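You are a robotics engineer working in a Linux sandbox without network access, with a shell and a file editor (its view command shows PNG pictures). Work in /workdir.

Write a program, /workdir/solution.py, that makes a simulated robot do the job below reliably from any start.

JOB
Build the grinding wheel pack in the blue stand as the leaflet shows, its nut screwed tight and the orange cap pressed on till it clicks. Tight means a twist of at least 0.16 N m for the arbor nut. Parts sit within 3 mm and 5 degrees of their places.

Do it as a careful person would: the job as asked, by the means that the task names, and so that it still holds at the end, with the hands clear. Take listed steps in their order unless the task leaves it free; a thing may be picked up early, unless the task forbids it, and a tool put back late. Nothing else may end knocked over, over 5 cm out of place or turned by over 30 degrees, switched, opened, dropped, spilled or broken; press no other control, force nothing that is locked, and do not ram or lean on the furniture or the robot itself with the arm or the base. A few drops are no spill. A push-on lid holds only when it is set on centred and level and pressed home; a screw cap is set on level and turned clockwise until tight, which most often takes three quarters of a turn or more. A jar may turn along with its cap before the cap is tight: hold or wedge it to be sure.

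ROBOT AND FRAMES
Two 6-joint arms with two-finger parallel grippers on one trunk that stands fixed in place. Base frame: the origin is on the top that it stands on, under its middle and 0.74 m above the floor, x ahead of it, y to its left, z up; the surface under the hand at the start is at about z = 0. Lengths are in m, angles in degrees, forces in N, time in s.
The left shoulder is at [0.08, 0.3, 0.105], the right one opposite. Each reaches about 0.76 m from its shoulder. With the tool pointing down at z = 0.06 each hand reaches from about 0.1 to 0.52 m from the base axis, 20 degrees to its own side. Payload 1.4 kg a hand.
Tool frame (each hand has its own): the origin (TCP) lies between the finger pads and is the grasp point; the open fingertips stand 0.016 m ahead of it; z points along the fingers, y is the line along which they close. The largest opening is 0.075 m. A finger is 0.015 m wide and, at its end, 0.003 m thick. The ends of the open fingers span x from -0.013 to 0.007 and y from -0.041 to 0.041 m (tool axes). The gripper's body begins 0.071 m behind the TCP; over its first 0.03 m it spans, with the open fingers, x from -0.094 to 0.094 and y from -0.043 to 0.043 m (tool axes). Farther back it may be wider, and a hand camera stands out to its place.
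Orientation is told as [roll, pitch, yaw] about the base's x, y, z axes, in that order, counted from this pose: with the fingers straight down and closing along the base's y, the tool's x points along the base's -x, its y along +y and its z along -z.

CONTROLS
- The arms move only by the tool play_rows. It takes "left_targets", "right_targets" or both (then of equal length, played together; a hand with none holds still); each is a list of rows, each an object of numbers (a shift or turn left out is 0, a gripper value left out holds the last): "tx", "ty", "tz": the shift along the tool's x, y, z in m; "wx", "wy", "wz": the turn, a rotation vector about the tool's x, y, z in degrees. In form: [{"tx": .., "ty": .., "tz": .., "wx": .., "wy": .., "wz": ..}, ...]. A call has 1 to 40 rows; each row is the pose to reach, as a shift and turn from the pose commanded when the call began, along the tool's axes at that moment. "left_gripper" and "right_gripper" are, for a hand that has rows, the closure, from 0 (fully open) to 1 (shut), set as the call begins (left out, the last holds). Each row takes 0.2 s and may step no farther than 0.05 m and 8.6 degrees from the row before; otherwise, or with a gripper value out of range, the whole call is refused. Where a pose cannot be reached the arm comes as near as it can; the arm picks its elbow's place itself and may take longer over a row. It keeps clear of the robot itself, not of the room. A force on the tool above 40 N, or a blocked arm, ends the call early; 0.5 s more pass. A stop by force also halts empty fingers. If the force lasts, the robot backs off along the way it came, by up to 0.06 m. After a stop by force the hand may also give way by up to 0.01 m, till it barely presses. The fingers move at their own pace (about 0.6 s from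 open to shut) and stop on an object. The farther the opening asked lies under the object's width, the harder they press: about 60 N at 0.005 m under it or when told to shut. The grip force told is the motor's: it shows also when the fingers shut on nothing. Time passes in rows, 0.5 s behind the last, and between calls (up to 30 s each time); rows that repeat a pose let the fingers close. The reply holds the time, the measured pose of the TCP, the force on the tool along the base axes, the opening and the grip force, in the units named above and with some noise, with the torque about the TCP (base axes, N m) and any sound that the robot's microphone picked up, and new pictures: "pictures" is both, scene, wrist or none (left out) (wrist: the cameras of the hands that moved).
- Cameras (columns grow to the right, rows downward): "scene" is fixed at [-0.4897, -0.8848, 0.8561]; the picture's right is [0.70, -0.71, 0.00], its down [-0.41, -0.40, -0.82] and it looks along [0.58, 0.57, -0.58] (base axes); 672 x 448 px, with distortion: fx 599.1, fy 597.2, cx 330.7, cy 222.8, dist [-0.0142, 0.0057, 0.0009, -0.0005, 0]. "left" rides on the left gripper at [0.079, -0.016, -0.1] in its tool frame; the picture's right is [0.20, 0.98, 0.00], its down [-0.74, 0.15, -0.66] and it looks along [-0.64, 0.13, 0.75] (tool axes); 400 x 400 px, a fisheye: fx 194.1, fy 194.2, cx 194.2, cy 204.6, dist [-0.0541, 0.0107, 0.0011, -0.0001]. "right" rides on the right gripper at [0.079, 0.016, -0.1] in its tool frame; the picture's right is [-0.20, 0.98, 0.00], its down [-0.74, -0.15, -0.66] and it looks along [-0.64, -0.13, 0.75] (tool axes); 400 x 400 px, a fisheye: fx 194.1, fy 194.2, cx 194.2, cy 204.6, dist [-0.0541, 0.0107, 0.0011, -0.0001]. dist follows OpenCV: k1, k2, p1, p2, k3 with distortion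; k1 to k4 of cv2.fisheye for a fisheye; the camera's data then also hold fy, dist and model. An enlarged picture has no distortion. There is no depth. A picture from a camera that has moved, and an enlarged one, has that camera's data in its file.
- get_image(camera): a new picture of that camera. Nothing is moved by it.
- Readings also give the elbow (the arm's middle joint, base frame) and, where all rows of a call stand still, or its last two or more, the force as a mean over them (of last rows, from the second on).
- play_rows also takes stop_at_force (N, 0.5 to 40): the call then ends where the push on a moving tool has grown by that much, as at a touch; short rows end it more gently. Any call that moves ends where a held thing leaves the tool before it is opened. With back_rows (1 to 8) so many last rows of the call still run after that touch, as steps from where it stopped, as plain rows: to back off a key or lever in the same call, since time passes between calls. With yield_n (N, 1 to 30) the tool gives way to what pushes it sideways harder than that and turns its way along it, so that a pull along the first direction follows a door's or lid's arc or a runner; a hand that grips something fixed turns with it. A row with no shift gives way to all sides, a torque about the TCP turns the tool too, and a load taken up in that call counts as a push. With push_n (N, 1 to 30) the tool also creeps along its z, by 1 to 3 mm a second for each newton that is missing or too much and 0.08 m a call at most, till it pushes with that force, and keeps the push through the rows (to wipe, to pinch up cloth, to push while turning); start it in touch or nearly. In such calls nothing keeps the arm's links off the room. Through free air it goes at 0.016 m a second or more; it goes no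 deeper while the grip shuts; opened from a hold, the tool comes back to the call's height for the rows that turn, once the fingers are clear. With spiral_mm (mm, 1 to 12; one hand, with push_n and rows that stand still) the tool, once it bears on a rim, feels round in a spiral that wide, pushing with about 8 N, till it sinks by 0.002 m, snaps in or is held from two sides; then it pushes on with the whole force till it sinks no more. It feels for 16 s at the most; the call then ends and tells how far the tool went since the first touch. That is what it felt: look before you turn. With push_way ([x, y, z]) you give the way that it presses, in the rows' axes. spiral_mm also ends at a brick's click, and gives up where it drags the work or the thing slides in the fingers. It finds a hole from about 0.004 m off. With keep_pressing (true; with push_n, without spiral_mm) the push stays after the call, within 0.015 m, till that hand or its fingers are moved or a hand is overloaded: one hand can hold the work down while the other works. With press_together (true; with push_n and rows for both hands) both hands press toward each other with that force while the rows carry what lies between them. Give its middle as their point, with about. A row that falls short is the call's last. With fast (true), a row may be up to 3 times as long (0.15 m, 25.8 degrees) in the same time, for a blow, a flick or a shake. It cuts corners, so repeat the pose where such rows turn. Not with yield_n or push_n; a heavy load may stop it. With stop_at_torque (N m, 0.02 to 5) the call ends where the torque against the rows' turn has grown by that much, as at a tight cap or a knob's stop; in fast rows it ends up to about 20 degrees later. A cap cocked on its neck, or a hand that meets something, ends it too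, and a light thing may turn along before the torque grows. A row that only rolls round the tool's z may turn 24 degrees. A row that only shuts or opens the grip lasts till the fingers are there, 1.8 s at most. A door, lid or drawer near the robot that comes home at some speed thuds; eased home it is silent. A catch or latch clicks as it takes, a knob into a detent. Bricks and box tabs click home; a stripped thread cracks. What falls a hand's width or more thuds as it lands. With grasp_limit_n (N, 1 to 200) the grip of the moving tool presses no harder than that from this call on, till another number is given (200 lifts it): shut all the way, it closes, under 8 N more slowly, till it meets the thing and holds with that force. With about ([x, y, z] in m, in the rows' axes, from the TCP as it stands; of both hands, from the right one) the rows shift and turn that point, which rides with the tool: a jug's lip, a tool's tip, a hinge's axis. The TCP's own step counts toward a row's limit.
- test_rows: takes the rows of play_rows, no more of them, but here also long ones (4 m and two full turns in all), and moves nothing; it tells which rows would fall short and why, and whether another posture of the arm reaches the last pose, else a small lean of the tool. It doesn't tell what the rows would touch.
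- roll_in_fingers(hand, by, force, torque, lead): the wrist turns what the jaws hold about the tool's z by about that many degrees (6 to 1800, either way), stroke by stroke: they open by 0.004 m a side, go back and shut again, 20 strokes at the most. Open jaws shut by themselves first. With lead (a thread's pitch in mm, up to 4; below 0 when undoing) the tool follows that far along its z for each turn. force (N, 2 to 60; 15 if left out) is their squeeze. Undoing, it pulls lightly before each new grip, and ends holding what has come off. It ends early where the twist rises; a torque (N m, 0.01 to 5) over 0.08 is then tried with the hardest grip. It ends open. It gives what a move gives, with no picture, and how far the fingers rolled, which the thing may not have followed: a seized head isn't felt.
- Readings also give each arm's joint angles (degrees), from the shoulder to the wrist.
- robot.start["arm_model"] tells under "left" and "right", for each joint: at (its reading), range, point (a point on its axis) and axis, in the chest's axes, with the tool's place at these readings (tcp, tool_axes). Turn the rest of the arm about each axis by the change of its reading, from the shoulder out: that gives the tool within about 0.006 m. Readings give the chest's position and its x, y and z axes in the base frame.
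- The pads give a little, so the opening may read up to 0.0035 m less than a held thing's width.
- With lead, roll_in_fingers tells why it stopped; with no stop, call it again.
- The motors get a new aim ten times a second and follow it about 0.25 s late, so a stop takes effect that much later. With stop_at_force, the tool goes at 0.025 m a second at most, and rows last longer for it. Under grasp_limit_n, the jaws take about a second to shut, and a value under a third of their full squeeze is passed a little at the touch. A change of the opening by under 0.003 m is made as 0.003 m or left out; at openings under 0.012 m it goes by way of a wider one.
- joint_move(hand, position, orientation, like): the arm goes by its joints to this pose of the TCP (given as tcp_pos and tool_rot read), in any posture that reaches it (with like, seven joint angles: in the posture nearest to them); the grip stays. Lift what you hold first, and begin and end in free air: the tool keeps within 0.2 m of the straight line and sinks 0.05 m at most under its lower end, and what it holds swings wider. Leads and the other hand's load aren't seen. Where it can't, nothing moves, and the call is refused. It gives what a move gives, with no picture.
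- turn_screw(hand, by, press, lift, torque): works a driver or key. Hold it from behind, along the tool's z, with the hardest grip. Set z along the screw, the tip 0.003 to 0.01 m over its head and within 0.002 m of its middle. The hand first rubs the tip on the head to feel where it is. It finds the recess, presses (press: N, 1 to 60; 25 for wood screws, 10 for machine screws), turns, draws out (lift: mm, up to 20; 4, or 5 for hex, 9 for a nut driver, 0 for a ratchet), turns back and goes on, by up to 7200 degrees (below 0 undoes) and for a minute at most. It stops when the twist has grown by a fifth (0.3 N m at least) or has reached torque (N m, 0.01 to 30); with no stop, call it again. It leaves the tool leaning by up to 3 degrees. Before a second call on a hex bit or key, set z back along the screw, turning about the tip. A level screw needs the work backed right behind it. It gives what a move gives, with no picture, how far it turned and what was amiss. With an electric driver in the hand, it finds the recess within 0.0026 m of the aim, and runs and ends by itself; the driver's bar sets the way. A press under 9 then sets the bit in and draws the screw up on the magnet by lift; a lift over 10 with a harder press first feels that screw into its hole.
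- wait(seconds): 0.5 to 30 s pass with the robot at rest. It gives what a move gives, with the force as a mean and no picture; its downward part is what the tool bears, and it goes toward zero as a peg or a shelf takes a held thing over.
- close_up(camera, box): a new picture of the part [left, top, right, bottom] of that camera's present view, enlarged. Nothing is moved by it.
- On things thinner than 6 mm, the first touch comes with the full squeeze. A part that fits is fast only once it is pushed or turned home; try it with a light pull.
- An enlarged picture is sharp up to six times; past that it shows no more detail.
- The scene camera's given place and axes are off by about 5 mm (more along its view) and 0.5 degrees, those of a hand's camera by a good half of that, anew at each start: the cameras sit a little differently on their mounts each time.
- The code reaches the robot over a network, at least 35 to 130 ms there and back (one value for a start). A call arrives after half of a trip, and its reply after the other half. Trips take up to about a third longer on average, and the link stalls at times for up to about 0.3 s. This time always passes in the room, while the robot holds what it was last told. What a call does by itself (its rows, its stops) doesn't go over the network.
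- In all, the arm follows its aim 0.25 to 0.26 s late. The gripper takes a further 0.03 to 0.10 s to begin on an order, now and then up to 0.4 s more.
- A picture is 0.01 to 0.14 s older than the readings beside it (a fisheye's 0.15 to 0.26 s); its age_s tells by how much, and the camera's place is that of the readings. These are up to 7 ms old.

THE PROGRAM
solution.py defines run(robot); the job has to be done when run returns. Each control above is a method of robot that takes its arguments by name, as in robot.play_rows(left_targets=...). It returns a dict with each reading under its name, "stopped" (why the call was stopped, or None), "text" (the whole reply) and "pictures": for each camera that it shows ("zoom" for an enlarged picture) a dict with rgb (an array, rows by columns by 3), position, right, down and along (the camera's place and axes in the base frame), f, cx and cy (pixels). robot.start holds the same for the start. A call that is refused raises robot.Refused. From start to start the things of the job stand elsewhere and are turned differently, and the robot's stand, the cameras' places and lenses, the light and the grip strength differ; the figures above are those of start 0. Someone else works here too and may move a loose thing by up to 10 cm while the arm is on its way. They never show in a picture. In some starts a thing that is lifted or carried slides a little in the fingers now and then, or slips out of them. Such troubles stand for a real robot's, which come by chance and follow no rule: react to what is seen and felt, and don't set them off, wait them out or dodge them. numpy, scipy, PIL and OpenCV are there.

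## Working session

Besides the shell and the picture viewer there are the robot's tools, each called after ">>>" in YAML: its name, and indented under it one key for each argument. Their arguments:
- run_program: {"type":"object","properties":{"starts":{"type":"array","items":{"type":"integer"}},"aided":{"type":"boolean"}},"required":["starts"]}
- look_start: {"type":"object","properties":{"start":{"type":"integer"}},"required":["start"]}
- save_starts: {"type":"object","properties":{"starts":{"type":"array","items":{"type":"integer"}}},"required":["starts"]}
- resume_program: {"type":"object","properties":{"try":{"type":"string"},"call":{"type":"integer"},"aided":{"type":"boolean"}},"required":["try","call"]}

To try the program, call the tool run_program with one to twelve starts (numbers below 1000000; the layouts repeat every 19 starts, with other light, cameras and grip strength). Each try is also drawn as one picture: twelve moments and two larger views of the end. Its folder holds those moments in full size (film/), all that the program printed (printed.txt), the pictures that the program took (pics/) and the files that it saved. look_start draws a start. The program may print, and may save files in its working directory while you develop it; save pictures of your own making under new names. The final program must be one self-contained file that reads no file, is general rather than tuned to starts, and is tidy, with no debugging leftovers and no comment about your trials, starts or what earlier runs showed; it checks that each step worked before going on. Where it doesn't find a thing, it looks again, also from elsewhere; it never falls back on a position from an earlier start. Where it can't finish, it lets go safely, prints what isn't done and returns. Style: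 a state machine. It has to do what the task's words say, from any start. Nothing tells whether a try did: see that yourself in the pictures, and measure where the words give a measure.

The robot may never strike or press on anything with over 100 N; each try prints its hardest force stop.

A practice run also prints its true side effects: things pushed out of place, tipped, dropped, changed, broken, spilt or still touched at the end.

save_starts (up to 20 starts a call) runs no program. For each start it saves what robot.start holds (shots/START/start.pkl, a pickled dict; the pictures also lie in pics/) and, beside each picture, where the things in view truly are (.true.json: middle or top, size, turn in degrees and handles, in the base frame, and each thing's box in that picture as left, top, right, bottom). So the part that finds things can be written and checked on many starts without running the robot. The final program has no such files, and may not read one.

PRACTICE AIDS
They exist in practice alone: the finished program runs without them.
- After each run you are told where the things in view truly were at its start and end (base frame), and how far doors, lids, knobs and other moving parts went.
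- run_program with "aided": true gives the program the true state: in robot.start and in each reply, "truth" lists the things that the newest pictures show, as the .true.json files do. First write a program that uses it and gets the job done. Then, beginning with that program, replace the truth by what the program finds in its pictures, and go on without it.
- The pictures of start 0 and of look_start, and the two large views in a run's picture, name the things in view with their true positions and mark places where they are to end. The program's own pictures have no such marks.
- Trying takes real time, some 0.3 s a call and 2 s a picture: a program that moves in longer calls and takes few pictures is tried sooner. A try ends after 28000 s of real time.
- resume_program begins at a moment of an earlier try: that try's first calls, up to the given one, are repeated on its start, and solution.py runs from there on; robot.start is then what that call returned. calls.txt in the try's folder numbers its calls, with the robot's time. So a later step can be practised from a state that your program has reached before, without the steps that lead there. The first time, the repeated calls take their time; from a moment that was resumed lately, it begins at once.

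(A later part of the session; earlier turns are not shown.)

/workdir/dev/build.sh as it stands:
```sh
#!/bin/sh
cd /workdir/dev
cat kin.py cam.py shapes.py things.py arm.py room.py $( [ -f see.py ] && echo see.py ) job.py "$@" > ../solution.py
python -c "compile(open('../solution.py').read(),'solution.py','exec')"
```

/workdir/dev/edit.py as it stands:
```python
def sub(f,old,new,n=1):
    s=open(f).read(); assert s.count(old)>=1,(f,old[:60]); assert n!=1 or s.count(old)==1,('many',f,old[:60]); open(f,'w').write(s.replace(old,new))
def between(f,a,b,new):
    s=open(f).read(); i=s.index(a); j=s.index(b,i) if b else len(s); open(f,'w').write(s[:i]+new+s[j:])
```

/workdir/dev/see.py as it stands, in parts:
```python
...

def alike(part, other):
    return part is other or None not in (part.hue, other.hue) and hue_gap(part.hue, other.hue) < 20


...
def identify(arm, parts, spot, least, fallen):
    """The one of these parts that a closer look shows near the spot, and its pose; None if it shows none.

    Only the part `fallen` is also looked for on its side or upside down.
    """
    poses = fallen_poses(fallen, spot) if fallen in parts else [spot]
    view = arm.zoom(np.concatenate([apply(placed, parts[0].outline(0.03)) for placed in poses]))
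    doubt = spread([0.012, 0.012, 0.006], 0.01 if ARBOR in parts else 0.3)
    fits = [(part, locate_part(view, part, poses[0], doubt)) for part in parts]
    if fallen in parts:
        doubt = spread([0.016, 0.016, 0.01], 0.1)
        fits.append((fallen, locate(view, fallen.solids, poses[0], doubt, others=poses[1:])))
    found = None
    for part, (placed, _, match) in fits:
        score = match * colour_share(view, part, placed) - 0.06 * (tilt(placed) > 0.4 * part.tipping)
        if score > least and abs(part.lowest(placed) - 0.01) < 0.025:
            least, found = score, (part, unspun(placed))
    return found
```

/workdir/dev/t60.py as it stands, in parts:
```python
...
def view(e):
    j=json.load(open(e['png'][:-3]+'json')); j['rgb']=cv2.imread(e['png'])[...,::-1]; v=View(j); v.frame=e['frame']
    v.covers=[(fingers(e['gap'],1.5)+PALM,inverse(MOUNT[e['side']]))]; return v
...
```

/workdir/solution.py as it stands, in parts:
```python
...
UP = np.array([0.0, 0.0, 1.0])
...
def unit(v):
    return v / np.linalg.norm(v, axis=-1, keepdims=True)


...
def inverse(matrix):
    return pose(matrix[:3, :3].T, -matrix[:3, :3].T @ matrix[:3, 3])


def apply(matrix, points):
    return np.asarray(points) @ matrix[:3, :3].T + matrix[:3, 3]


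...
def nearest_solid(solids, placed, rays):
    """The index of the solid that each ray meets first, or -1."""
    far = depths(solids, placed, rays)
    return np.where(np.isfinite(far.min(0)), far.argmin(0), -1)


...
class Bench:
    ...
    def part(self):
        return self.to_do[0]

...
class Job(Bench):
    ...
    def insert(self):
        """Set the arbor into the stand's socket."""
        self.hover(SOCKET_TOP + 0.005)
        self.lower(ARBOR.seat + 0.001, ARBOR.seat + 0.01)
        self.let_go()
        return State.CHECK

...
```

```bash
cd /workdir/dev && cat > /tmp/e2.py <<'EOF'
import sys; sys.path.insert(0,'/workdir/dev')
from edit import *
sub('see.py','''def alike(part, other):''','''def is_in_sight(view, part, placed):
    """Whether most of the part's length shows past the hand."""
    rays = unit(apply(inverse(view.frame) @ placed, np.linspace(0, part.height, 10)[:, None] * UP))
    return np.any([nearest_solid(*cover, rays) >= 0 for cover in view.covers], 0).mean() < 0.25


def alike(part, other):''')
sub('see.py','''< 0.025:
            least''','''< 0.025 and is_in_sight(view, part, placed):
            least''')
EOF
python /tmp/e2.py && ./build.sh && python /tmp/lint.py; awk 'length>120' ../solution.py; grep -c DEBUG ../solution.py; cp ../solution.py solution_067.py
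```

```text
unused ['run', 'calibrate', 'search', 'pick', 'align', 'insert', 'slide', 'thread', 'screw', 'tighten', 'press', 'check', 'recover']
attrs set()
undef top x
undef top y
undef top z
undef top base
undef top block
1984 lines
0
```

>>> run_program:
  starts: [136,137,138,139,140,141,142,143,144,145,146,147]

```text
start 136: the program ran to its end; ended at 1099 s after 524 calls; force stops 0; side effects: none; picture: runs/067_start136/film.png
truly, at the start (base frame, m): arbor stand middle [0.266, 0.132, 0.023], turned -90.0 degrees; grinding arbor middle [0.363, -0.195, 0.087], turned -90.0 degrees; red spacer middle [0.241, -0.14, 0.013], turned 16.0 degrees; gold flat wheel middle [0.254, 0.256, 0.013], turned 78.0 degrees; blue spacer middle [0.404, 0.06, 0.008], turned -7.0 degrees; green bevel wheel middle [0.363, 0.455, 0.014], turned -90.0 degrees; red spacer middle [0.415, -0.121, 0.01], turned 169.0 degrees; purple cup wheel middle [0.171, 0.345, 0.009], turned -14.0 degrees; yellow spacer middle [0.454, -0.186, 0.011], turned 42.0 degrees; brass washer middle [0.4, 0.379, 0.012], turned -17.0 degrees; arbor nut middle [0.457, 0.463, 0.006], turned 55.0 degrees; thread cap middle [0.071, -0.126, 0.008], turned 157.0 degrees; wheel board middle [0.32, 0.37, 0.007], turned -90.0 degrees; spacer board middle [0.32, -0.11, 0.015], turned -90.0 degrees; leaflet middle [0.578, 0.103, 0.133], turned -96.0 degrees; duster middle [0.286, 0.642, 0.023], its own corners [[0.331, 0.68, 0.001], [0.387, 0.584, 0.002], [0.283, 0.656, 0.058], [0.262, 0.745, 0.001]], 23% lying open
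truly, at the end (base frame, m): arbor stand middle [0.266, 0.132, 0.023], turned -90.0 degrees; grinding arbor middle [0.266, 0.132, 0.103], turned 107.0 degrees; gold flat wheel middle [0.265, 0.131, 0.08], turned 170.0 degrees; green bevel wheel middle [0.265, 0.131, 0.106], turned -6.0 degrees; purple cup wheel middle [0.265, 0.131, 0.131], turned 42.0 degrees; yellow spacer middle [0.265, 0.131, 0.139], turned -118.0 degrees; brass washer middle [0.265, 0.131, 0.154], turned 89.0 degrees; arbor nut middle [0.266, 0.132, 0.165], turned -161.0 degrees; thread cap middle [0.266, 0.132, 0.181], turned -122.0 degrees; duster middle [0.286, 0.642, 0.023], its own corners [[0.331, 0.68, 0.001], [0.387, 0.584, 0.002], [0.283, 0.656, 0.058], [0.262, 0.745, 0.001]], 23% lying open; wheel board middle [0.32, 0.37, 0.007], turned -90.0 degrees; spacer board middle [0.32, -0.11, 0.015], turned -90.0 degrees
The nut was turned with a twist of 0.20 N m.
The wheel pack is built, and its cap has clicked.

start 137: the program ran to its end; ended at 1064 s after 533 calls; force stops 0; side effects: none; picture: runs/067_start137/film.png
truly, at the start (base frame, m): arbor stand middle [0.29, -0.151, 0.023], turned -88.0 degrees; grinding arbor middle [0.366, -0.486, 0.087], turned -93.0 degrees; red spacer middle [0.194, -0.506, 0.005], turned -120.0 degrees; gold flat wheel middle [0.085, -0.1, 0.005], turned 69.0 degrees; blue spacer middle [0.408, -0.268, 0.014], turned -7.0 degrees; green bevel wheel middle [0.363, 0.155, 0.014], turned -90.0 degrees; red spacer middle [0.347, -0.318, 0.013], turned 43.0 degrees; purple cup wheel middle [0.158, 0.081, 0.009], turned -132.0 degrees; yellow spacer middle [0.299, -0.457, 0.019], turned 162.0 degrees; brass washer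 middle [0.567, 0.101, 0.004], turned -74.0 degrees; arbor nut middle [0.362, 0.013, 0.014], turned -89.0 degrees; thread cap middle [0.2, -0.334, 0.008], turned -139.0 degrees; duster middle [0.286, 0.342, 0.023], its own corners [[0.331, 0.38, 0.001], [0.387, 0.284, 0.002], [0.283, 0.356, 0.058], [0.262, 0.445, 0.001]], 23% lying open; spacer board middle [0.328, -0.398, 0.015], turned -93.0 degrees; leaflet middle [0.554, -0.178, 0.133], turned -90.0 degrees; wheel board middle [0.32, 0.07, 0.007], turned -90.0 degrees
truly, at the end (base frame, m): arbor stand middle [0.29, -0.151, 0.023], turned -88.0 degrees; grinding arbor middle [0.29, -0.151, 0.103], turned 117.0 degrees; gold flat wheel middle [0.29, -0.151, 0.08], turned 124.0 degrees; green bevel wheel middle [0.29, -0.151, 0.106], turned 20.0 degrees; purple cup wheel middle [0.29, -0.151, 0.131], turned -30.0 degrees; yellow spacer middle [0.29, -0.151, 0.139], turned 15.0 degrees; brass washer middle [0.29, -0.151, 0.154], turned 89.0 degrees; arbor nut middle [0.29, -0.151, 0.165], turned 96.0 degrees; thread cap middle [0.29, -0.151, 0.181], turned -45.0 degrees; duster middle [0.286, 0.342, 0.023], its own corners [[0.331, 0.38, 0.001], [0.387, 0.284, 0.002], [0.283, 0.356, 0.058], [0.262, 0.445, 0.001]], 23% lying open; spacer board middle [0.328, -0.399, 0.015], turned -93.0 degrees; wheel board middle [0.32, 0.07, 0.007], turned -90.0 degrees
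Setback with the second red spacer: the second red spacer is not where it was expected
The nut was turned with a twist of 0.22 N m.
The wheel pack is built, and its cap has clicked.

start 138: the program ran to its end; ended at 1121 s after 552 calls; force stops 0; side effects: none; picture: runs/067_start138/film.png
truly, at the start (base frame, m): arbor stand middle [0.29, 0.13, 0.023], turned -90.0 degrees; grinding arbor middle [0.363, -0.195, 0.087], turned -90.0 degrees; red spacer middle [0.251, -0.176, 0.013], turned 111.0 degrees; gold flat wheel middle [0.237, 0.328, 0.013], turned -71.0 degrees; blue spacer middle [0.367, 0.028, 0.013], turned 98.0 degrees; green bevel wheel middle [0.362, 0.455, 0.014], turned -90.0 degrees; red spacer middle [0.515, -0.13, 0.005], turned -150.0 degrees; purple cup wheel middle [0.372, 0.255, 0.017], turned -62.0 degrees; yellow spacer middle [0.07, -0.114, 0.011], turned -91.0 degrees; brass washer middle [0.346, 0.335, 0.012], turned 152.0 degrees; arbor nut middle [0.241, 0.463, 0.014], turned 104.0 degrees; thread cap middle [0.284, -0.248, 0.012], turned -76.0 degrees; wheel board middle [0.32, 0.37, 0.007], turned -90.0 degrees; leaflet middle [0.551, 0.145, 0.133], turned -88.0 degrees; spacer board middle [0.32, -0.11, 0.015], turned -90.0 degrees; duster middle [0.286, 0.642, 0.023], its own corners [[0.331, 0.68, 0.001], [0.387, 0.584, 0.002], [0.283, 0.656, 0.058], [0.262, 0.745, 0.001]], 23% lying open
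truly, at the end (base frame, m): arbor stand middle [0.29, 0.13, 0.023], turned -90.0 degrees; green bevel wheel middle [0.289, 0.13, 0.106], turned 0.0 degrees; purple cup wheel middle [0.289, 0.13, 0.131], turned 63.0 degrees; yellow spacer middle [0.289, 0.13, 0.139], turned -26.0 degrees; brass washer middle [0.289, 0.13, 0.154], turned -99.0 degrees; arbor nut middle [0.29, 0.13, 0.165], turned -127.0 degrees; thread cap middle [0.29, 0.13, 0.181], turned -42.0 degrees; duster middle [0.286, 0.642, 0.023], its own corners [[0.331, 0.68, 0.001], [0.387, 0.584, 0.002], [0.283, 0.656, 0.058], [0.262, 0.745, 0.001]], 23% lying open; wheel board middle [0.32, 0.37, 0.007], turned -90.0 degrees; spacer board middle [0.32, -0.11, 0.015], turned -90.0 degrees
The nut was turned with a twist of 0.30 N m.
The wheel pack is built, and its cap has clicked.

start 139: the program ran to its end; ended at 1198 s after 579 calls; force stops 0; side effects: none; picture: runs/067_start139/film.png
truly, at the start (base frame, m): arbor stand middle [0.248, -0.101, 0.023], turned -90.0 degrees; grinding arbor middle [0.298, -0.463, 0.087], turned -89.0 degrees; red spacer middle [0.297, -0.521, 0.009], turned 14.0 degrees; gold flat wheel middle [0.332, 0.037, 0.013], turned -23.0 degrees; blue spacer middle [0.153, -0.285, 0.012], turned -67.0 degrees; green bevel wheel middle [0.309, 0.213, 0.014], turned -92.0 degrees; red spacer middle [0.355, -0.38, 0.009], turned -105.0 degrees; purple cup wheel middle [0.477, 0.153, 0.009], turned 69.0 degrees; yellow spacer middle [0.413, -0.451, 0.011], turned -77.0 degrees; brass washer middle [0.062, 0.143, 0.004], turned -52.0 degrees; arbor nut middle [0.185, 0.221, 0.014], turned -113.0 degrees; thread cap middle [0.261, -0.218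, 0.008], turned 5.0 degrees; spacer board middle [0.255, -0.378, 0.015], turned -89.0 degrees; leaflet middle [0.519, -0.116, 0.133], turned -92.0 degrees; duster middle [0.236, 0.392, 0.023], its own corners [[0.281, 0.43, 0.001], [0.337, 0.334, 0.002], [0.233, 0.406, 0.058], [0.212, 0.495, 0.001]], 23% lying open; wheel board middle [0.264, 0.129, 0.007], turned -92.0 degrees
truly, at the end (base frame, m): arbor stand middle [0.248, -0.101, 0.023], turned -90.0 degrees; grinding arbor middle [0.248, -0.102, 0.103], turned 149.0 degrees; gold flat wheel middle [0.247, -0.102, 0.08], turned 109.0 degrees; blue spacer middle [0.248, -0.102, 0.093], turned -150.0 degrees; green bevel wheel middle [0.247, -0.102, 0.106], turned 15.0 degrees; red spacer middle [0.248, -0.102, 0.117], turned 114.0 degrees; purple cup wheel middle [0.248, -0.102, 0.131], turned -133.0 degrees; yellow spacer middle [0.247, -0.102, 0.139], turned 149.0 degrees; brass washer middle [0.247, -0.102, 0.154], turned 29.0 degrees; arbor nut middle [0.248, -0.102, 0.165], turned 80.0 degrees; thread cap middle [0.248, -0.102, 0.181], turned 39.0 degrees; duster middle [0.236, 0.392, 0.023], its own corners [[0.281, 0.43, 0.001], [0.337, 0.334, 0.002], [0.233, 0.406, 0.058], [0.212, 0.495, 0.001]], 23% lying open; spacer board middle [0.254, -0.382, 0.015], turned -88.0 degrees; wheel board middle [0.264, 0.129, 0.007], turned -92.0 degrees
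The nut was turned with a twist of 0.23 N m.
The wheel pack is built, and its cap has clicked.

start 140: the program ran to its end; ended at 1197 s after 596 calls; force stops 0; side effects: none; picture: runs/067_start140/film.png
truly, at the start (base frame, m): arbor stand middle [0.28, 0.025, 0.023], turned -82.0 degrees; grinding arbor middle [0.363, -0.295, 0.087], turned -90.0 degrees; gold flat wheel middle [0.152, 0.2, 0.005], turned 3.0 degrees; blue spacer middle [0.407, -0.172, 0.016], turned 88.0 degrees; green bevel wheel middle [0.336, 0.351, 0.014], turned -83.0 degrees; red spacer middle [0.282, -0.403, 0.005], turned -23.0 degrees; purple cup wheel middle [0.524, 0.406, 0.009], turned -15.0 degrees; yellow spacer middle [0.305, -0.347, 0.017], turned -39.0 degrees; brass washer middle [0.445, 0.332, 0.004], turned -46.0 degrees; thread cap middle [0.07, -0.154, 0.008], turned 145.0 degrees; wheel board middle [0.304, 0.262, 0.007], turned -83.0 degrees; spacer board middle [0.32, -0.21, 0.015], turned -90.0 degrees; duster middle [0.286, 0.542, 0.023], its own corners [[0.331, 0.58, 0.001], [0.387, 0.484, 0.002], [0.283, 0.556, 0.058], [0.262, 0.645, 0.001]], 23% lying open; leaflet middle [0.582, 0.05, 0.133], turned -90.0 degrees
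truly, at the end (base frame, m): arbor stand middle [0.28, 0.025, 0.023], turned -82.0 degrees; gold flat wheel middle [0.279, 0.026, 0.08], turned 109.0 degrees; green bevel wheel middle [0.279, 0.026, 0.106], turned 34.0 degrees; purple cup wheel middle [0.279, 0.026, 0.131], turned 105.0 degrees; brass washer middle [0.279, 0.025, 0.154], turned 81.0 degrees; arbor nut middle [0.28, 0.026, 0.165], turned 159.0 degrees; thread cap middle [0.28, 0.026, 0.181], turned -148.0 degrees; duster middle [0.286, 0.542, 0.023], its own corners [[0.331, 0.58, 0.001], [0.387, 0.484, 0.002], [0.283, 0.556, 0.058], [0.262, 0.645, 0.001]], 23% lying open; wheel board middle [0.304, 0.262, 0.007], turned -83.0 degrees; spacer board middle [0.32, -0.21, 0.015], turned -90.0 degrees
The nut was turned with a twist of 0.17 N m.
The wheel pack is built, and its cap has clicked.

start 141: the program ran to its end; ended at 1096 s after 534 calls; force stops 0; side effects: none; picture: runs/067_start141/film.png
truly, at the start (base frame, m): arbor stand middle [0.298, -0.071, 0.023], turned -74.0 degrees; grinding arbor middle [0.363, -0.395, 0.087], turned -90.0 degrees; red spacer middle [0.306, -0.439, 0.013], turned -94.0 degrees; gold flat wheel middle [0.064, 0.154, 0.005], turned 35.0 degrees; blue spacer middle [0.363, -0.334, 0.016], turned -8.0 degrees; green bevel wheel middle [0.365, 0.257, 0.014], turned -89.0 degrees; red spacer middle [0.47, -0.391, 0.005], turned 129.0 degrees; purple cup wheel middle [0.146, -0.007, 0.009], turned -56.0 degrees; yellow spacer middle [0.204, -0.296, 0.011], turned 180.0 degrees; brass washer middle [0.366, 0.172, 0.012], turned -89.0 degrees; arbor nut middle [0.371, 0.097, 0.014], turned -66.0 degrees; thread cap middle [0.143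, -0.434, 0.008], turned -48.0 degrees; spacer board middle [0.32, -0.31, 0.015], turned -90.0 degrees; wheel board middle [0.324, 0.171, 0.007], turned -89.0 degrees; duster middle [0.286, 0.442, 0.023], its own corners [[0.331, 0.48, 0.001], [0.387, 0.384, 0.002], [0.283, 0.456, 0.058], [0.262, 0.545, 0.001]], 23% lying open; leaflet middle [0.539, -0.074, 0.133], turned -89.0 degrees
truly, at the end (base frame, m): arbor stand middle [0.298, -0.071, 0.023], turned -74.0 degrees; grinding arbor middle [0.297, -0.071, 0.103], turned 128.0 degrees; gold flat wheel middle [0.298, -0.072, 0.08], turned 124.0 degrees; green bevel wheel middle [0.298, -0.072, 0.106], turned 18.0 degrees; purple cup wheel middle [0.298, -0.072, 0.131], turned 70.0 degrees; yellow spacer middle [0.298, -0.072, 0.139], turned -43.0 degrees; brass washer middle [0.298, -0.072, 0.154], turned 33.0 degrees; arbor nut middle [0.297, -0.071, 0.165], turned 132.0 degrees; thread cap middle [0.297, -0.071, 0.181], turned 81.0 degrees; duster middle [0.286, 0.442, 0.023], its own corners [[0.331, 0.48, 0.001], [0.387, 0.384, 0.002], [0.283, 0.456, 0.058], [0.262, 0.545, 0.001]], 23% lying open; spacer board middle [0.32, -0.31, 0.015], turned -90.0 degrees; wheel board middle [0.324, 0.172, 0.007], turned -89.0 degrees
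The nut was turned with a twist of 0.30 N m.
The wheel pack is built, and its cap has clicked.

start 142: the program ran to its end; ended at 1144 s after 580 calls; force stops 0; side effects: none; picture: runs/067_start142/film.png
truly, at the start (base frame, m): arbor stand middle [0.282, -0.077, 0.023], turned -93.0 degrees; grinding arbor middle [0.366, -0.384, 0.087], turned -85.0 degrees; red spacer middle [0.237, -0.308, 0.013], turned 51.0 degrees; gold flat wheel middle [0.377, 0.117, 0.013], turned -180.0 degrees; blue spacer middle [0.337, -0.251, 0.016], turned -146.0 degrees; green bevel wheel middle [0.379, 0.245, 0.014], turned -95.0 degrees; red spacer middle [0.236, -0.381, 0.013], turned 136.0 degrees; purple cup wheel middle [0.283, 0.303, 0.015], turned 177.0 degrees; yellow spacer middle [0.154, -0.5, 0.011], turned -125.0 degrees; brass washer middle [0.396, -0.034, 0.004], turned -89.0 degrees; arbor nut middle [0.263, 0.031, 0.012], turned -92.0 degrees; thread cap middle [0.403, -0.202, 0.013], turned 46.0 degrees; spacer board middle [0.316, -0.303, 0.015], turned -85.0 degrees; wheel board middle [0.33, 0.164, 0.007], turned -95.0 degrees; duster middle [0.286, 0.442, 0.023], its own corners [[0.331, 0.48, 0.001], [0.387, 0.384, 0.002], [0.283, 0.456, 0.058], [0.262, 0.545, 0.001]], 23% lying open; leaflet middle [0.572, -0.095, 0.133], turned -91.0 degrees
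truly, at the end (base frame, m): arbor stand middle [0.282, -0.077, 0.023], turned -92.0 degrees; grinding arbor middle [0.282, -0.077, 0.103], turned 142.0 degrees; gold flat wheel middle [0.282, -0.077, 0.08], turned -35.0 degrees; green bevel wheel middle [0.282, -0.077, 0.106], turned 26.0 degrees; purple cup wheel middle [0.282, -0.078, 0.131], turned -139.0 degrees; yellow spacer middle [0.282, -0.078, 0.139], turned 165.0 degrees; brass washer middle [0.282, -0.078, 0.154], turned 74.0 degrees; arbor nut middle [0.282, -0.077, 0.165], turned 101.0 degrees; thread cap middle [0.282, -0.077, 0.181], turned 70.0 degrees; duster middle [0.286, 0.442, 0.023], its own corners [[0.331, 0.48, 0.001], [0.387, 0.384, 0.002], [0.283, 0.456, 0.058], [0.262, 0.545, 0.001]], 23% lying open; spacer board middle [0.316, -0.303, 0.015], turned -85.0 degrees; wheel board middle [0.33, 0.164, 0.007], turned -95.0 degrees
The nut was turned with a twist of 0.28 N m.
The wheel pack is built, and its cap has clicked.

start 143: the program ran to its end; ended at 1048 s after 519 calls; force stops 0; side effects: none; picture: runs/067_start143/film.png
truly, at the start (base frame, m): arbor stand middle [0.319, -0.179, 0.023], turned -94.0 degrees; grinding arbor middle [0.362, -0.495, 0.087], turned -90.0 degrees; red spacer middle [0.457, -0.529, 0.005], turned -178.0 degrees; gold flat wheel middle [0.216, 0.002, 0.013], turned 110.0 degrees; blue spacer middle [0.225, -0.629, 0.008], turned 13.0 degrees; green bevel wheel middle [0.348, 0.127, 0.014], turned -93.0 degrees; red spacer middle [0.122, -0.508, 0.005], turned -77.0 degrees; purple cup wheel middle [0.21, 0.086, 0.015], turned 168.0 degrees; yellow spacer middle [0.359, -0.348, 0.019], turned -32.0 degrees; brass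 washer middle [0.394, 0.027, 0.01], turned -123.0 degrees; arbor nut middle [0.368, -0.043, 0.014], turned 175.0 degrees; thread cap middle [0.234, -0.424, 0.016], turned -92.0 degrees; duster middle [0.286, 0.342, 0.023], its own corners [[0.331, 0.38, 0.001], [0.387, 0.284, 0.002], [0.283, 0.356, 0.058], [0.262, 0.445, 0.001]], 23% lying open; spacer board middle [0.32, -0.41, 0.015], turned -90.0 degrees; leaflet middle [0.569, -0.166, 0.133], turned -93.0 degrees; wheel board middle [0.301, 0.044, 0.007], turned -93.0 degrees
truly, at the end (base frame, m): arbor stand middle [0.319, -0.179, 0.023], turned -94.0 degrees; grinding arbor middle [0.319, -0.18, 0.103], turned -94.0 degrees; gold flat wheel middle [0.319, -0.18, 0.08], turned 9.0 degrees; green bevel wheel middle [0.319, -0.18, 0.106], turned 174.0 degrees; purple cup wheel middle [0.319, -0.18, 0.131], turned 63.0 degrees; yellow spacer middle [0.319, -0.18, 0.139], turned -57.0 degrees; brass washer middle [0.319, -0.18, 0.154], turned 154.0 degrees; arbor nut middle [0.319, -0.18, 0.165], turned 150.0 degrees; thread cap middle [0.319, -0.18, 0.181], turned -7.0 degrees; duster middle [0.286, 0.342, 0.023], its own corners [[0.331, 0.38, 0.001], [0.387, 0.284, 0.002], [0.283, 0.356, 0.058], [0.262, 0.445, 0.001]], 23% lying open; spacer board middle [0.32, -0.41, 0.015], turned -90.0 degrees; wheel board middle [0.301, 0.044, 0.007], turned -93.0 degrees
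The nut was turned with a twist of 0.28 N m.
The wheel pack is built, and its cap has clicked.

start 144: the program ran to its end; ended at 1168 s after 587 calls; force stops 0; side effects: none; picture: runs/067_start144/film.png
truly, at the start (base frame, m): arbor stand middle [0.293, -0.179, 0.023], turned -90.0 degrees; grinding arbor middle [0.354, -0.494, 0.087], turned -94.0 degrees; red spacer middle [0.177, -0.373, 0.005], turned 158.0 degrees; gold flat wheel middle [0.373, -0.042, 0.013], turned 7.0 degrees; blue spacer middle [0.165, -0.439, 0.008], turned -37.0 degrees; green bevel wheel middle [0.363, 0.155, 0.014], turned -90.0 degrees; red spacer middle [0.288, -0.648, 0.005], turned 27.0 degrees; purple cup wheel middle [0.111, -0.097, 0.009], turned 176.0 degrees; yellow spacer middle [0.391, -0.295, 0.019], turned -69.0 degrees; brass washer middle [0.094, 0.098, 0.004], turned -94.0 degrees; arbor nut middle [0.563, 0.131, 0.006], turned -109.0 degrees; duster middle [0.286, 0.342, 0.023], its own corners [[0.331, 0.38, 0.001], [0.387, 0.284, 0.002], [0.283, 0.356, 0.058], [0.262, 0.445, 0.001]], 23% lying open; spacer board middle [0.317, -0.406, 0.015], turned -94.0 degrees; leaflet middle [0.573, -0.162, 0.133], turned -87.0 degrees; wheel board middle [0.32, 0.07, 0.007], turned -90.0 degrees
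truly, at the end (base frame, m): arbor stand middle [0.293, -0.179, 0.023], turned -90.0 degrees; grinding arbor middle [0.293, -0.178, 0.103], turned 130.0 degrees; red spacer middle [0.293, -0.179, 0.117], turned 100.0 degrees; gold flat wheel middle [0.293, -0.179, 0.08], turned 149.0 degrees; blue spacer middle [0.293, -0.179, 0.093], turned -125.0 degrees; green bevel wheel middle [0.293, -0.179, 0.106], turned 45.0 degrees; red spacer middle [0.293, -0.178, 0.07], turned -87.0 degrees; purple cup wheel middle [0.293, -0.179, 0.131], turned -26.0 degrees; yellow spacer middle [0.293, -0.179, 0.139], turned 121.0 degrees; brass washer middle [0.293, -0.179, 0.154], turned 2.0 degrees; arbor nut middle [0.293, -0.178, 0.165], turned 8.0 degrees; thread cap middle [0.293, -0.178, 0.181], turned -29.0 degrees; duster middle [0.286, 0.342, 0.023], its own corners [[0.331, 0.38, 0.001], [0.387, 0.284, 0.002], [0.283, 0.356, 0.058], [0.262, 0.445, 0.001]], 23% lying open; spacer board middle [0.317, -0.406, 0.015], turned -94.0 degrees; wheel board middle [0.32, 0.07, 0.007], turned -90.0 degrees
The nut was turned with a twist of 0.26 N m.
The wheel pack is built, and its cap has clicked.

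start 145: the program ran to its end; ended at 1121 s after 538 calls; force stops 0; side effects: none; picture: runs/067_start145/film.png
truly, at the start (base frame, m): arbor stand middle [0.295, 0.012, 0.023], turned -88.0 degrees; grinding arbor middle [0.363, -0.295, 0.087], turned -90.0 degrees; red spacer middle [0.479, -0.233, 0.005], turned -108.0 degrees; gold flat wheel middle [0.114, 0.152, 0.005], turned 170.0 degrees; blue spacer middle [0.244, -0.353, 0.012], turned 24.0 degrees; green bevel wheel middle [0.368, 0.338, 0.014], turned -90.0 degrees; red spacer middle [0.411, -0.405, 0.005], turned 126.0 degrees; purple cup wheel middle [0.38, 0.183, 0.017], turned 2.0 degrees; yellow spacer middle [0.223, -0.168, 0.016], turned 96.0 degrees; brass washer middle [0.495, 0.406, 0.004], turned 43.0 degrees; arbor nut middle [0.292, 0.193, 0.014], turned -32.0 degrees; thread cap middle [0.422, -0.145, 0.008], turned -118.0 degrees; wheel board middle [0.326, 0.253, 0.007], turned -90.0 degrees; spacer board middle [0.32, -0.21, 0.015], turned -90.0 degrees; duster middle [0.286, 0.542, 0.023], its own corners [[0.331, 0.58, 0.001], [0.387, 0.484, 0.002], [0.283, 0.556, 0.058], [0.262, 0.645, 0.001]], 23% lying open; leaflet middle [0.583, 0.022, 0.133], turned -95.0 degrees
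truly, at the end (base frame, m): arbor stand middle [0.295, 0.011, 0.023], turned -88.0 degrees; grinding arbor middle [0.295, 0.012, 0.103], turned 129.0 degrees; gold flat wheel middle [0.295, 0.012, 0.08], turned -58.0 degrees; green bevel wheel middle [0.295, 0.012, 0.106], turned 22.0 degrees; purple cup wheel middle [0.295, 0.012, 0.131], turned 149.0 degrees; yellow spacer middle [0.295, 0.012, 0.139], turned -63.0 degrees; brass washer middle [0.295, 0.012, 0.154], turned 161.0 degrees; arbor nut middle [0.295, 0.012, 0.165], turned -172.0 degrees; thread cap middle [0.295, 0.012, 0.181], turned -68.0 degrees; duster middle [0.286, 0.542, 0.023], its own corners [[0.331, 0.58, 0.001], [0.387, 0.484, 0.002], [0.283, 0.556, 0.058], [0.262, 0.645, 0.001]], 23% lying open; wheel board middle [0.326, 0.253, 0.007], turned -90.0 degrees; spacer board middle [0.32, -0.21, 0.015], turned -90.0 degrees
Setback with the blue spacer: the blue spacer is not where it was expected
The nut was turned with a twist of 0.24 N m.
The wheel pack is built, and its cap has clicked.

start 146: the program ran to its end; ended at 1052 s after 529 calls; force stops 0; side effects: none; picture: runs/067_start146/film.png
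truly, at the start (base frame, m): arbor stand middle [0.318, -0.088, 0.023], turned -88.0 degrees; grinding arbor middle [0.363, -0.395, 0.087], turned -90.0 degrees; red spacer middle [0.16, -0.405, 0.005], turned -116.0 degrees; gold flat wheel middle [0.072, 0.078, 0.005], turned 6.0 degrees; blue spacer middle [0.154, -0.114, 0.008], turned 140.0 degrees; green bevel wheel middle [0.38, 0.244, 0.014], turned -90.0 degrees; red spacer middle [0.235, -0.401, 0.013], turned -26.0 degrees; purple cup wheel middle [0.155, 0.063, 0.009], turned 97.0 degrees; yellow spacer middle [0.235, -0.343, 0.019], turned -81.0 degrees; brass washer middle [0.163, 0.22, 0.004], turned 143.0 degrees; arbor nut middle [0.36, 0.069, 0.014], turned 62.0 degrees; thread cap middle [0.309, -0.271, 0.016], turned 153.0 degrees; spacer board middle [0.32, -0.31, 0.015], turned -90.0 degrees; wheel board middle [0.338, 0.159, 0.007], turned -90.0 degrees; duster middle [0.286, 0.442, 0.023], its own corners [[0.331, 0.48, 0.001], [0.387, 0.384, 0.002], [0.283, 0.456, 0.058], [0.262, 0.545, 0.001]], 23% lying open; leaflet middle [0.584, -0.06, 0.133], turned -91.0 degrees
truly, at the end (base frame, m): arbor stand middle [0.318, -0.088, 0.023], turned -88.0 degrees; grinding arbor middle [0.318, -0.088, 0.103], turned 138.0 degrees; gold flat wheel middle [0.318, -0.088, 0.08], turned -114.0 degrees; green bevel wheel middle [0.318, -0.088, 0.106], turned 36.0 degrees; purple cup wheel middle [0.318, -0.088, 0.131], turned -81.0 degrees; yellow spacer middle [0.318, -0.088, 0.139], turned 175.0 degrees; brass washer middle [0.318, -0.088, 0.154], turned -125.0 degrees; arbor nut middle [0.318, -0.088, 0.165], turned -83.0 degrees; thread cap middle [0.318, -0.088, 0.181], turned -174.0 degrees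; duster middle [0.286, 0.442, 0.023], its own corners [[0.331, 0.48, 0.001], [0.387, 0.384, 0.002], [0.283, 0.456, 0.058], [0.262, 0.545, 0.001]], 23% lying open; spacer board middle [0.32, -0.31, 0.015], turned -90.0 degrees; wheel board middle [0.338, 0.159, 0.007], turned -90.0 degrees
The nut was turned with a twist of 0.30 N m.
The wheel pack is built, and its cap has clicked.

start 147: the program ran to its end; ended at 1133 s after 568 calls; force stops 0; side effects: none; picture: runs/067_start147/film.png
truly, at the start (base frame, m): arbor stand middle [0.221, -0.13, 0.023], turned -97.0 degrees; grinding arbor middle [0.313, -0.445, 0.087], turned -90.0 degrees; red spacer middle [0.296, -0.585, 0.005], turned 154.0 degrees; gold flat wheel middle [0.185, 0.056, 0.013], turned -168.0 degrees; blue spacer middle [0.058, -0.464, 0.008], turned -158.0 degrees; green bevel wheel middle [0.306, 0.198, 0.014], turned -89.0 degrees; red spacer middle [0.346, -0.237, 0.013], turned -58.0 degrees; purple cup wheel middle [0.12, 0.162, 0.009], turned 142.0 degrees; yellow spacer middle [0.341, -0.089, 0.011], turned -76.0 degrees; brass washer middle [0.33, 0.071, 0.012], turned 165.0 degrees; arbor nut middle [0.221, 0.231, 0.014], turned 140.0 degrees; thread cap middle [0.198, -0.443, 0.016], turned -159.0 degrees; spacer board middle [0.27, -0.36, 0.015], turned -90.0 degrees; duster middle [0.236, 0.392, 0.023], its own corners [[0.281, 0.43, 0.001], [0.337, 0.334, 0.002], [0.233, 0.406, 0.058], [0.212, 0.495, 0.001]], 23% lying open; leaflet middle [0.507, -0.101, 0.133], turned -86.0 degrees; wheel board middle [0.264, 0.112, 0.007], turned -89.0 degrees
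truly, at the end (base frame, m): arbor stand middle [0.222, -0.13, 0.023], turned -97.0 degrees; grinding arbor middle [0.221, -0.13, 0.103], turned 148.0 degrees; gold flat wheel middle [0.221, -0.13, 0.08], turned -37.0 degrees; green bevel wheel middle [0.221, -0.13, 0.106], turned 1.0 degrees; purple cup wheel middle [0.221, -0.13, 0.131], turned -148.0 degrees; yellow spacer middle [0.221, -0.13, 0.139], turned 47.0 degrees; brass washer middle [0.222, -0.13, 0.154], turned -87.0 degrees; arbor nut middle [0.221, -0.13, 0.165], turned -43.0 degrees; thread cap middle [0.221, -0.13, 0.181], turned -43.0 degrees; duster middle [0.236, 0.392, 0.023], its own corners [[0.281, 0.43, 0.001], [0.337, 0.334, 0.002], [0.233, 0.406, 0.058], [0.212, 0.495, 0.001]], 23% lying open; spacer board middle [0.27, -0.359, 0.015], turned -90.0 degrees; wheel board middle [0.265, 0.112, 0.007], turned -89.0 degrees
Setback with the arbor: the arbor slid in the fingers
The nut was turned with a twist of 0.25 N m.
The wheel pack is built, and its cap has clicked.
```

```bash
cd /workdir && cat ends.py && python ends.py 'runs/067*'
```

```text
import glob,cv2,numpy as np,sys
ims=[]
for d in sorted(glob.glob(sys.argv[1])):
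    im=cv2.resize(cv2.imread(sorted(glob.glob(d+'/pics/*zoom.png'))[-1]),(450,450),interpolation=cv2.INTER_AREA)
    im=(255*(im/255)**.7).astype('uint8'); cv2.putText(im,d[5:],(4,18),0,.6,(0,255,255),2); ims.append(im)
while len(ims)%4: ims.append(ims[0]*0)
cv2.imwrite('/tmp/a.png',np.vstack([np.hstack(ims[i:i+4]) for i in range(0,len(ims),4)]))
```

View /tmp/a.png

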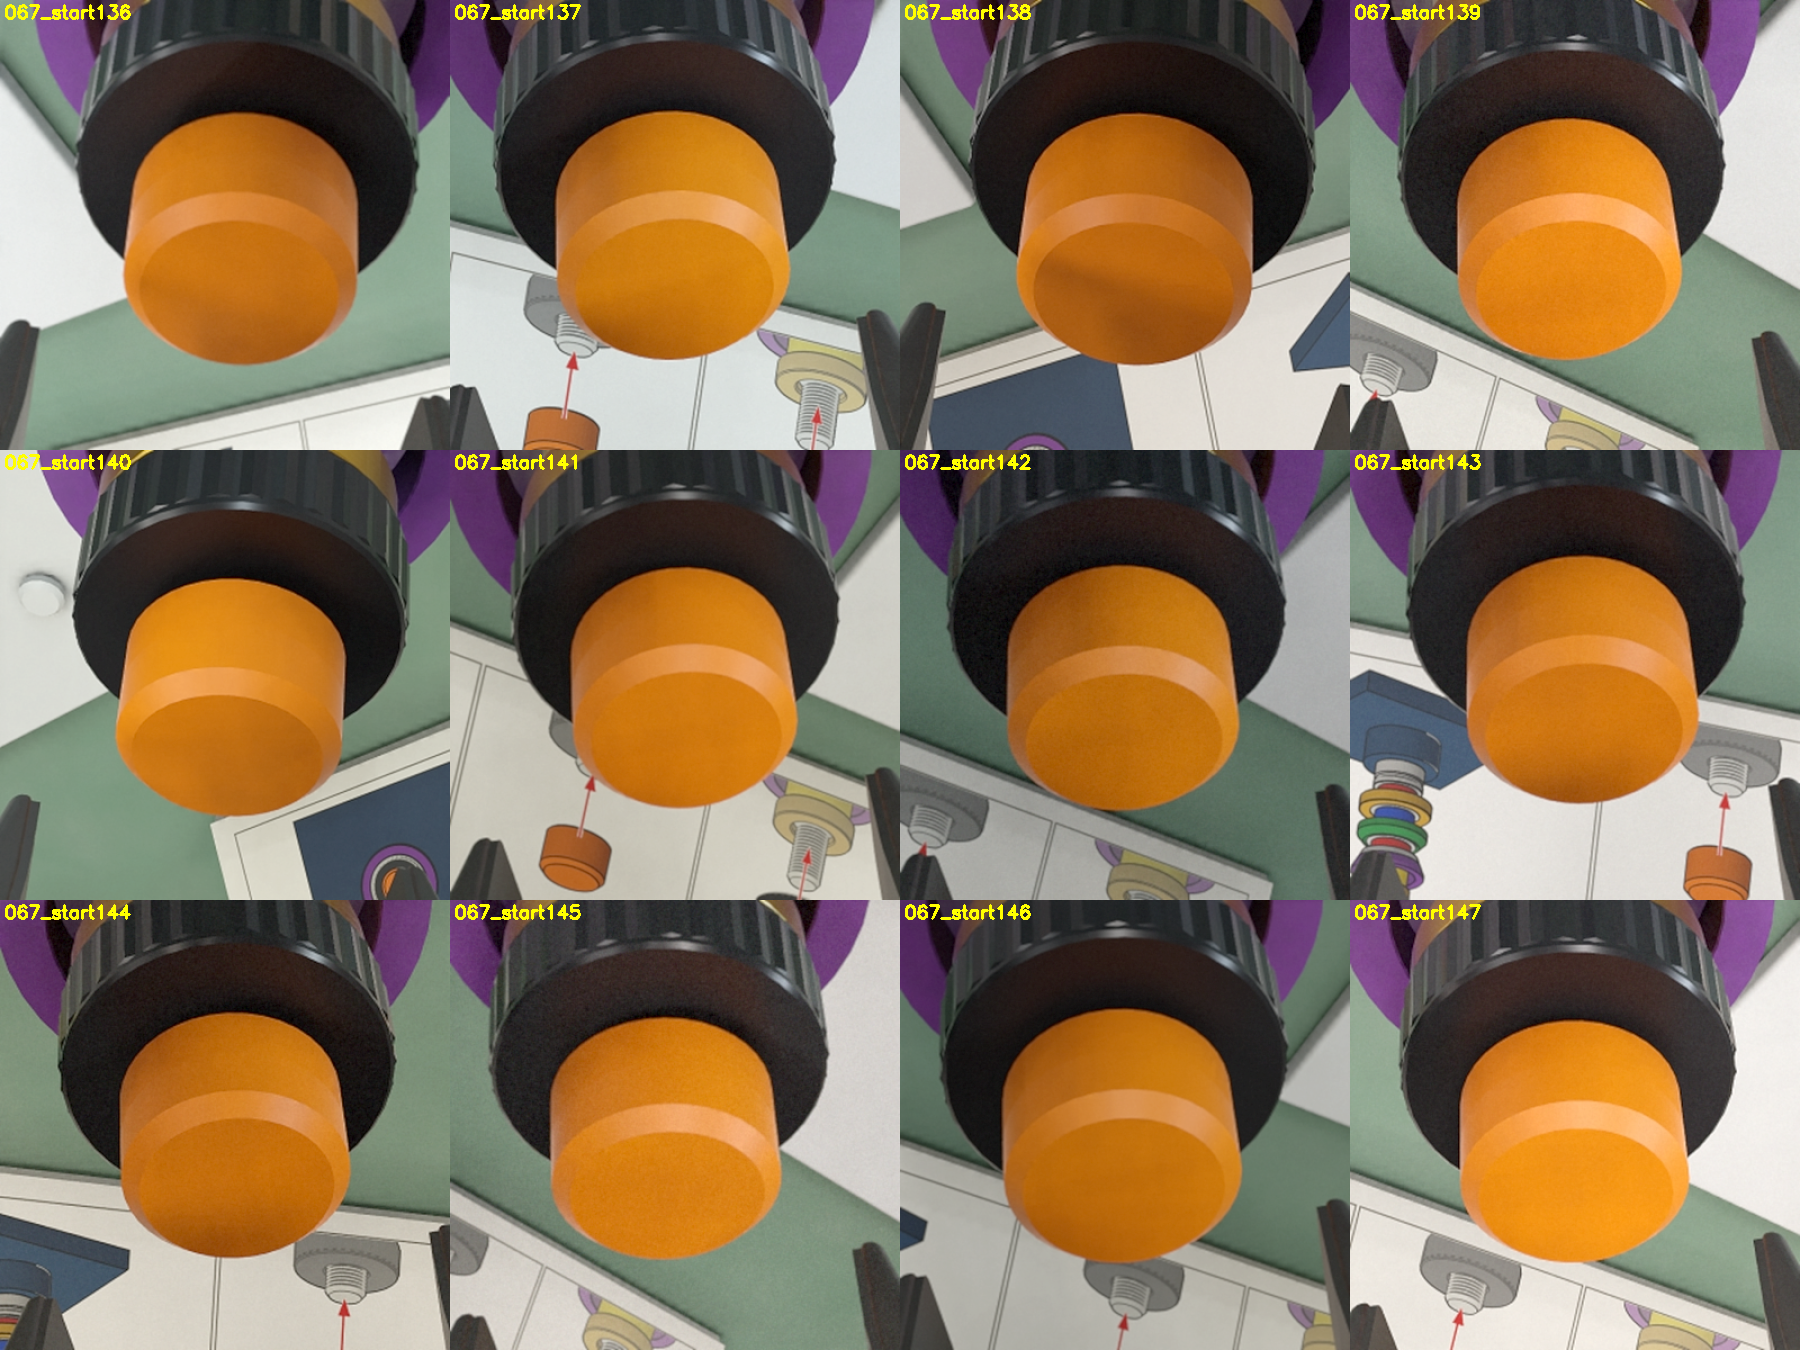

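```bash
cd /workdir/dev && ./build.sh debug.py
```

```text
(no output)
```

>>> run_program:
  starts: [140,136]
  aided: true

```text
start 140: the program ran to its end; ended at 1193 s after 591 calls; force stops 0; side effects: none; picture: runs/068_start140/film.png
truly, at the start (base frame, m): arbor stand middle [0.28, 0.025, 0.023], turned -82.0 degrees; grinding arbor middle [0.363, -0.295, 0.087], turned -90.0 degrees; gold flat wheel middle [0.152, 0.2, 0.005], turned 3.0 degrees; blue spacer middle [0.407, -0.172, 0.016], turned 88.0 degrees; green bevel wheel middle [0.336, 0.351, 0.014], turned -83.0 degrees; red spacer middle [0.282, -0.403, 0.005], turned -23.0 degrees; purple cup wheel middle [0.524, 0.406, 0.009], turned -15.0 degrees; yellow spacer middle [0.305, -0.347, 0.017], turned -39.0 degrees; brass washer middle [0.445, 0.332, 0.004], turned -46.0 degrees; thread cap middle [0.07, -0.154, 0.008], turned 145.0 degrees; wheel board middle [0.304, 0.262, 0.007], turned -83.0 degrees; spacer board middle [0.32, -0.21, 0.015], turned -90.0 degrees; duster middle [0.286, 0.542, 0.023], its own corners [[0.331, 0.58, 0.001], [0.387, 0.484, 0.002], [0.283, 0.556, 0.058], [0.262, 0.645, 0.001]], 23% lying open; leaflet middle [0.582, 0.05, 0.133], turned -90.0 degrees
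truly, at the end (base frame, m): arbor stand middle [0.28, 0.025, 0.023], turned -82.0 degrees; purple cup wheel middle [0.279, 0.025, 0.131], turned 53.0 degrees; brass washer middle [0.279, 0.025, 0.154], turned 59.0 degrees; arbor nut middle [0.28, 0.025, 0.165], turned 140.0 degrees; thread cap middle [0.28, 0.025, 0.181], turned -148.0 degrees; duster middle [0.286, 0.542, 0.023], its own corners [[0.331, 0.58, 0.001], [0.387, 0.484, 0.002], [0.283, 0.556, 0.058], [0.262, 0.645, 0.001]], 23% lying open; wheel board middle [0.304, 0.262, 0.007], turned -83.0 degrees; spacer board middle [0.32, -0.21, 0.015], turned -90.0 degrees
setback 300 pick purple cup wheel : the purple cup wheel is not where it was expected
Setback with the purple cup wheel: the purple cup wheel is not where it was expected
The nut was turned with a twist of 0.27 N m.
The wheel pack is built, and its cap has clicked.
calls 591 cpu 168

start 136: the program ran to its end; ended at 1193 s after 562 calls; force stops 0; side effects: none; picture: runs/068_start136/film.png
truly, at the start (base frame, m): arbor stand middle [0.266, 0.132, 0.023], turned -90.0 degrees; grinding arbor middle [0.363, -0.195, 0.087], turned -90.0 degrees; red spacer middle [0.241, -0.14, 0.013], turned 16.0 degrees; gold flat wheel middle [0.254, 0.256, 0.013], turned 78.0 degrees; blue spacer middle [0.404, 0.06, 0.008], turned -7.0 degrees; green bevel wheel middle [0.363, 0.455, 0.014], turned -90.0 degrees; red spacer middle [0.415, -0.121, 0.01], turned 169.0 degrees; purple cup wheel middle [0.171, 0.345, 0.009], turned -14.0 degrees; yellow spacer middle [0.454, -0.186, 0.011], turned 42.0 degrees; brass washer middle [0.4, 0.379, 0.012], turned -17.0 degrees; arbor nut middle [0.457, 0.463, 0.006],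 turned 55.0 degrees; thread cap middle [0.071, -0.126, 0.008], turned 157.0 degrees; wheel board middle [0.32, 0.37, 0.007], turned -90.0 degrees; spacer board middle [0.32, -0.11, 0.015], turned -90.0 degrees; leaflet middle [0.578, 0.103, 0.133], turned -96.0 degrees; duster middle [0.286, 0.642, 0.023], its own corners [[0.331, 0.68, 0.001], [0.387, 0.584, 0.002], [0.283, 0.656, 0.058], [0.262, 0.745, 0.001]], 23% lying open
truly, at the end (base frame, m): arbor stand middle [0.266, 0.133, 0.023], turned -90.0 degrees; grinding arbor middle [0.265, 0.133, 0.103], turned 95.0 degrees; gold flat wheel middle [0.265, 0.132, 0.08], turned 144.0 degrees; green bevel wheel middle [0.265, 0.132, 0.106], turned -34.0 degrees; purple cup wheel middle [0.265, 0.132, 0.131], turned 170.0 degrees; yellow spacer middle [0.265, 0.132, 0.139], turned -133.0 degrees; brass washer middle [0.265, 0.132, 0.154], turned 77.0 degrees; arbor nut middle [0.265, 0.133, 0.165], turned -173.0 degrees; thread cap middle [0.265, 0.133, 0.181], turned -122.0 degrees; duster middle [0.286, 0.642, 0.023], its own corners [[0.331, 0.68, 0.001], [0.387, 0.584, 0.002], [0.283, 0.656, 0.058], [0.262, 0.745, 0.001]], 23% lying open; wheel board middle [0.32, 0.37, 0.007], turned -90.0 degrees; spacer board middle [0.32, -0.11, 0.015], turned -90.0 degrees
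setback 280 pick purple cup wheel : the purple cup wheel is not where it was expected
Setback with the purple cup wheel: the purple cup wheel is not where it was expected
The nut was turned with a twist of 0.28 N m.
The wheel pack is built, and its cap has clicked.
calls 562 cpu 158
```

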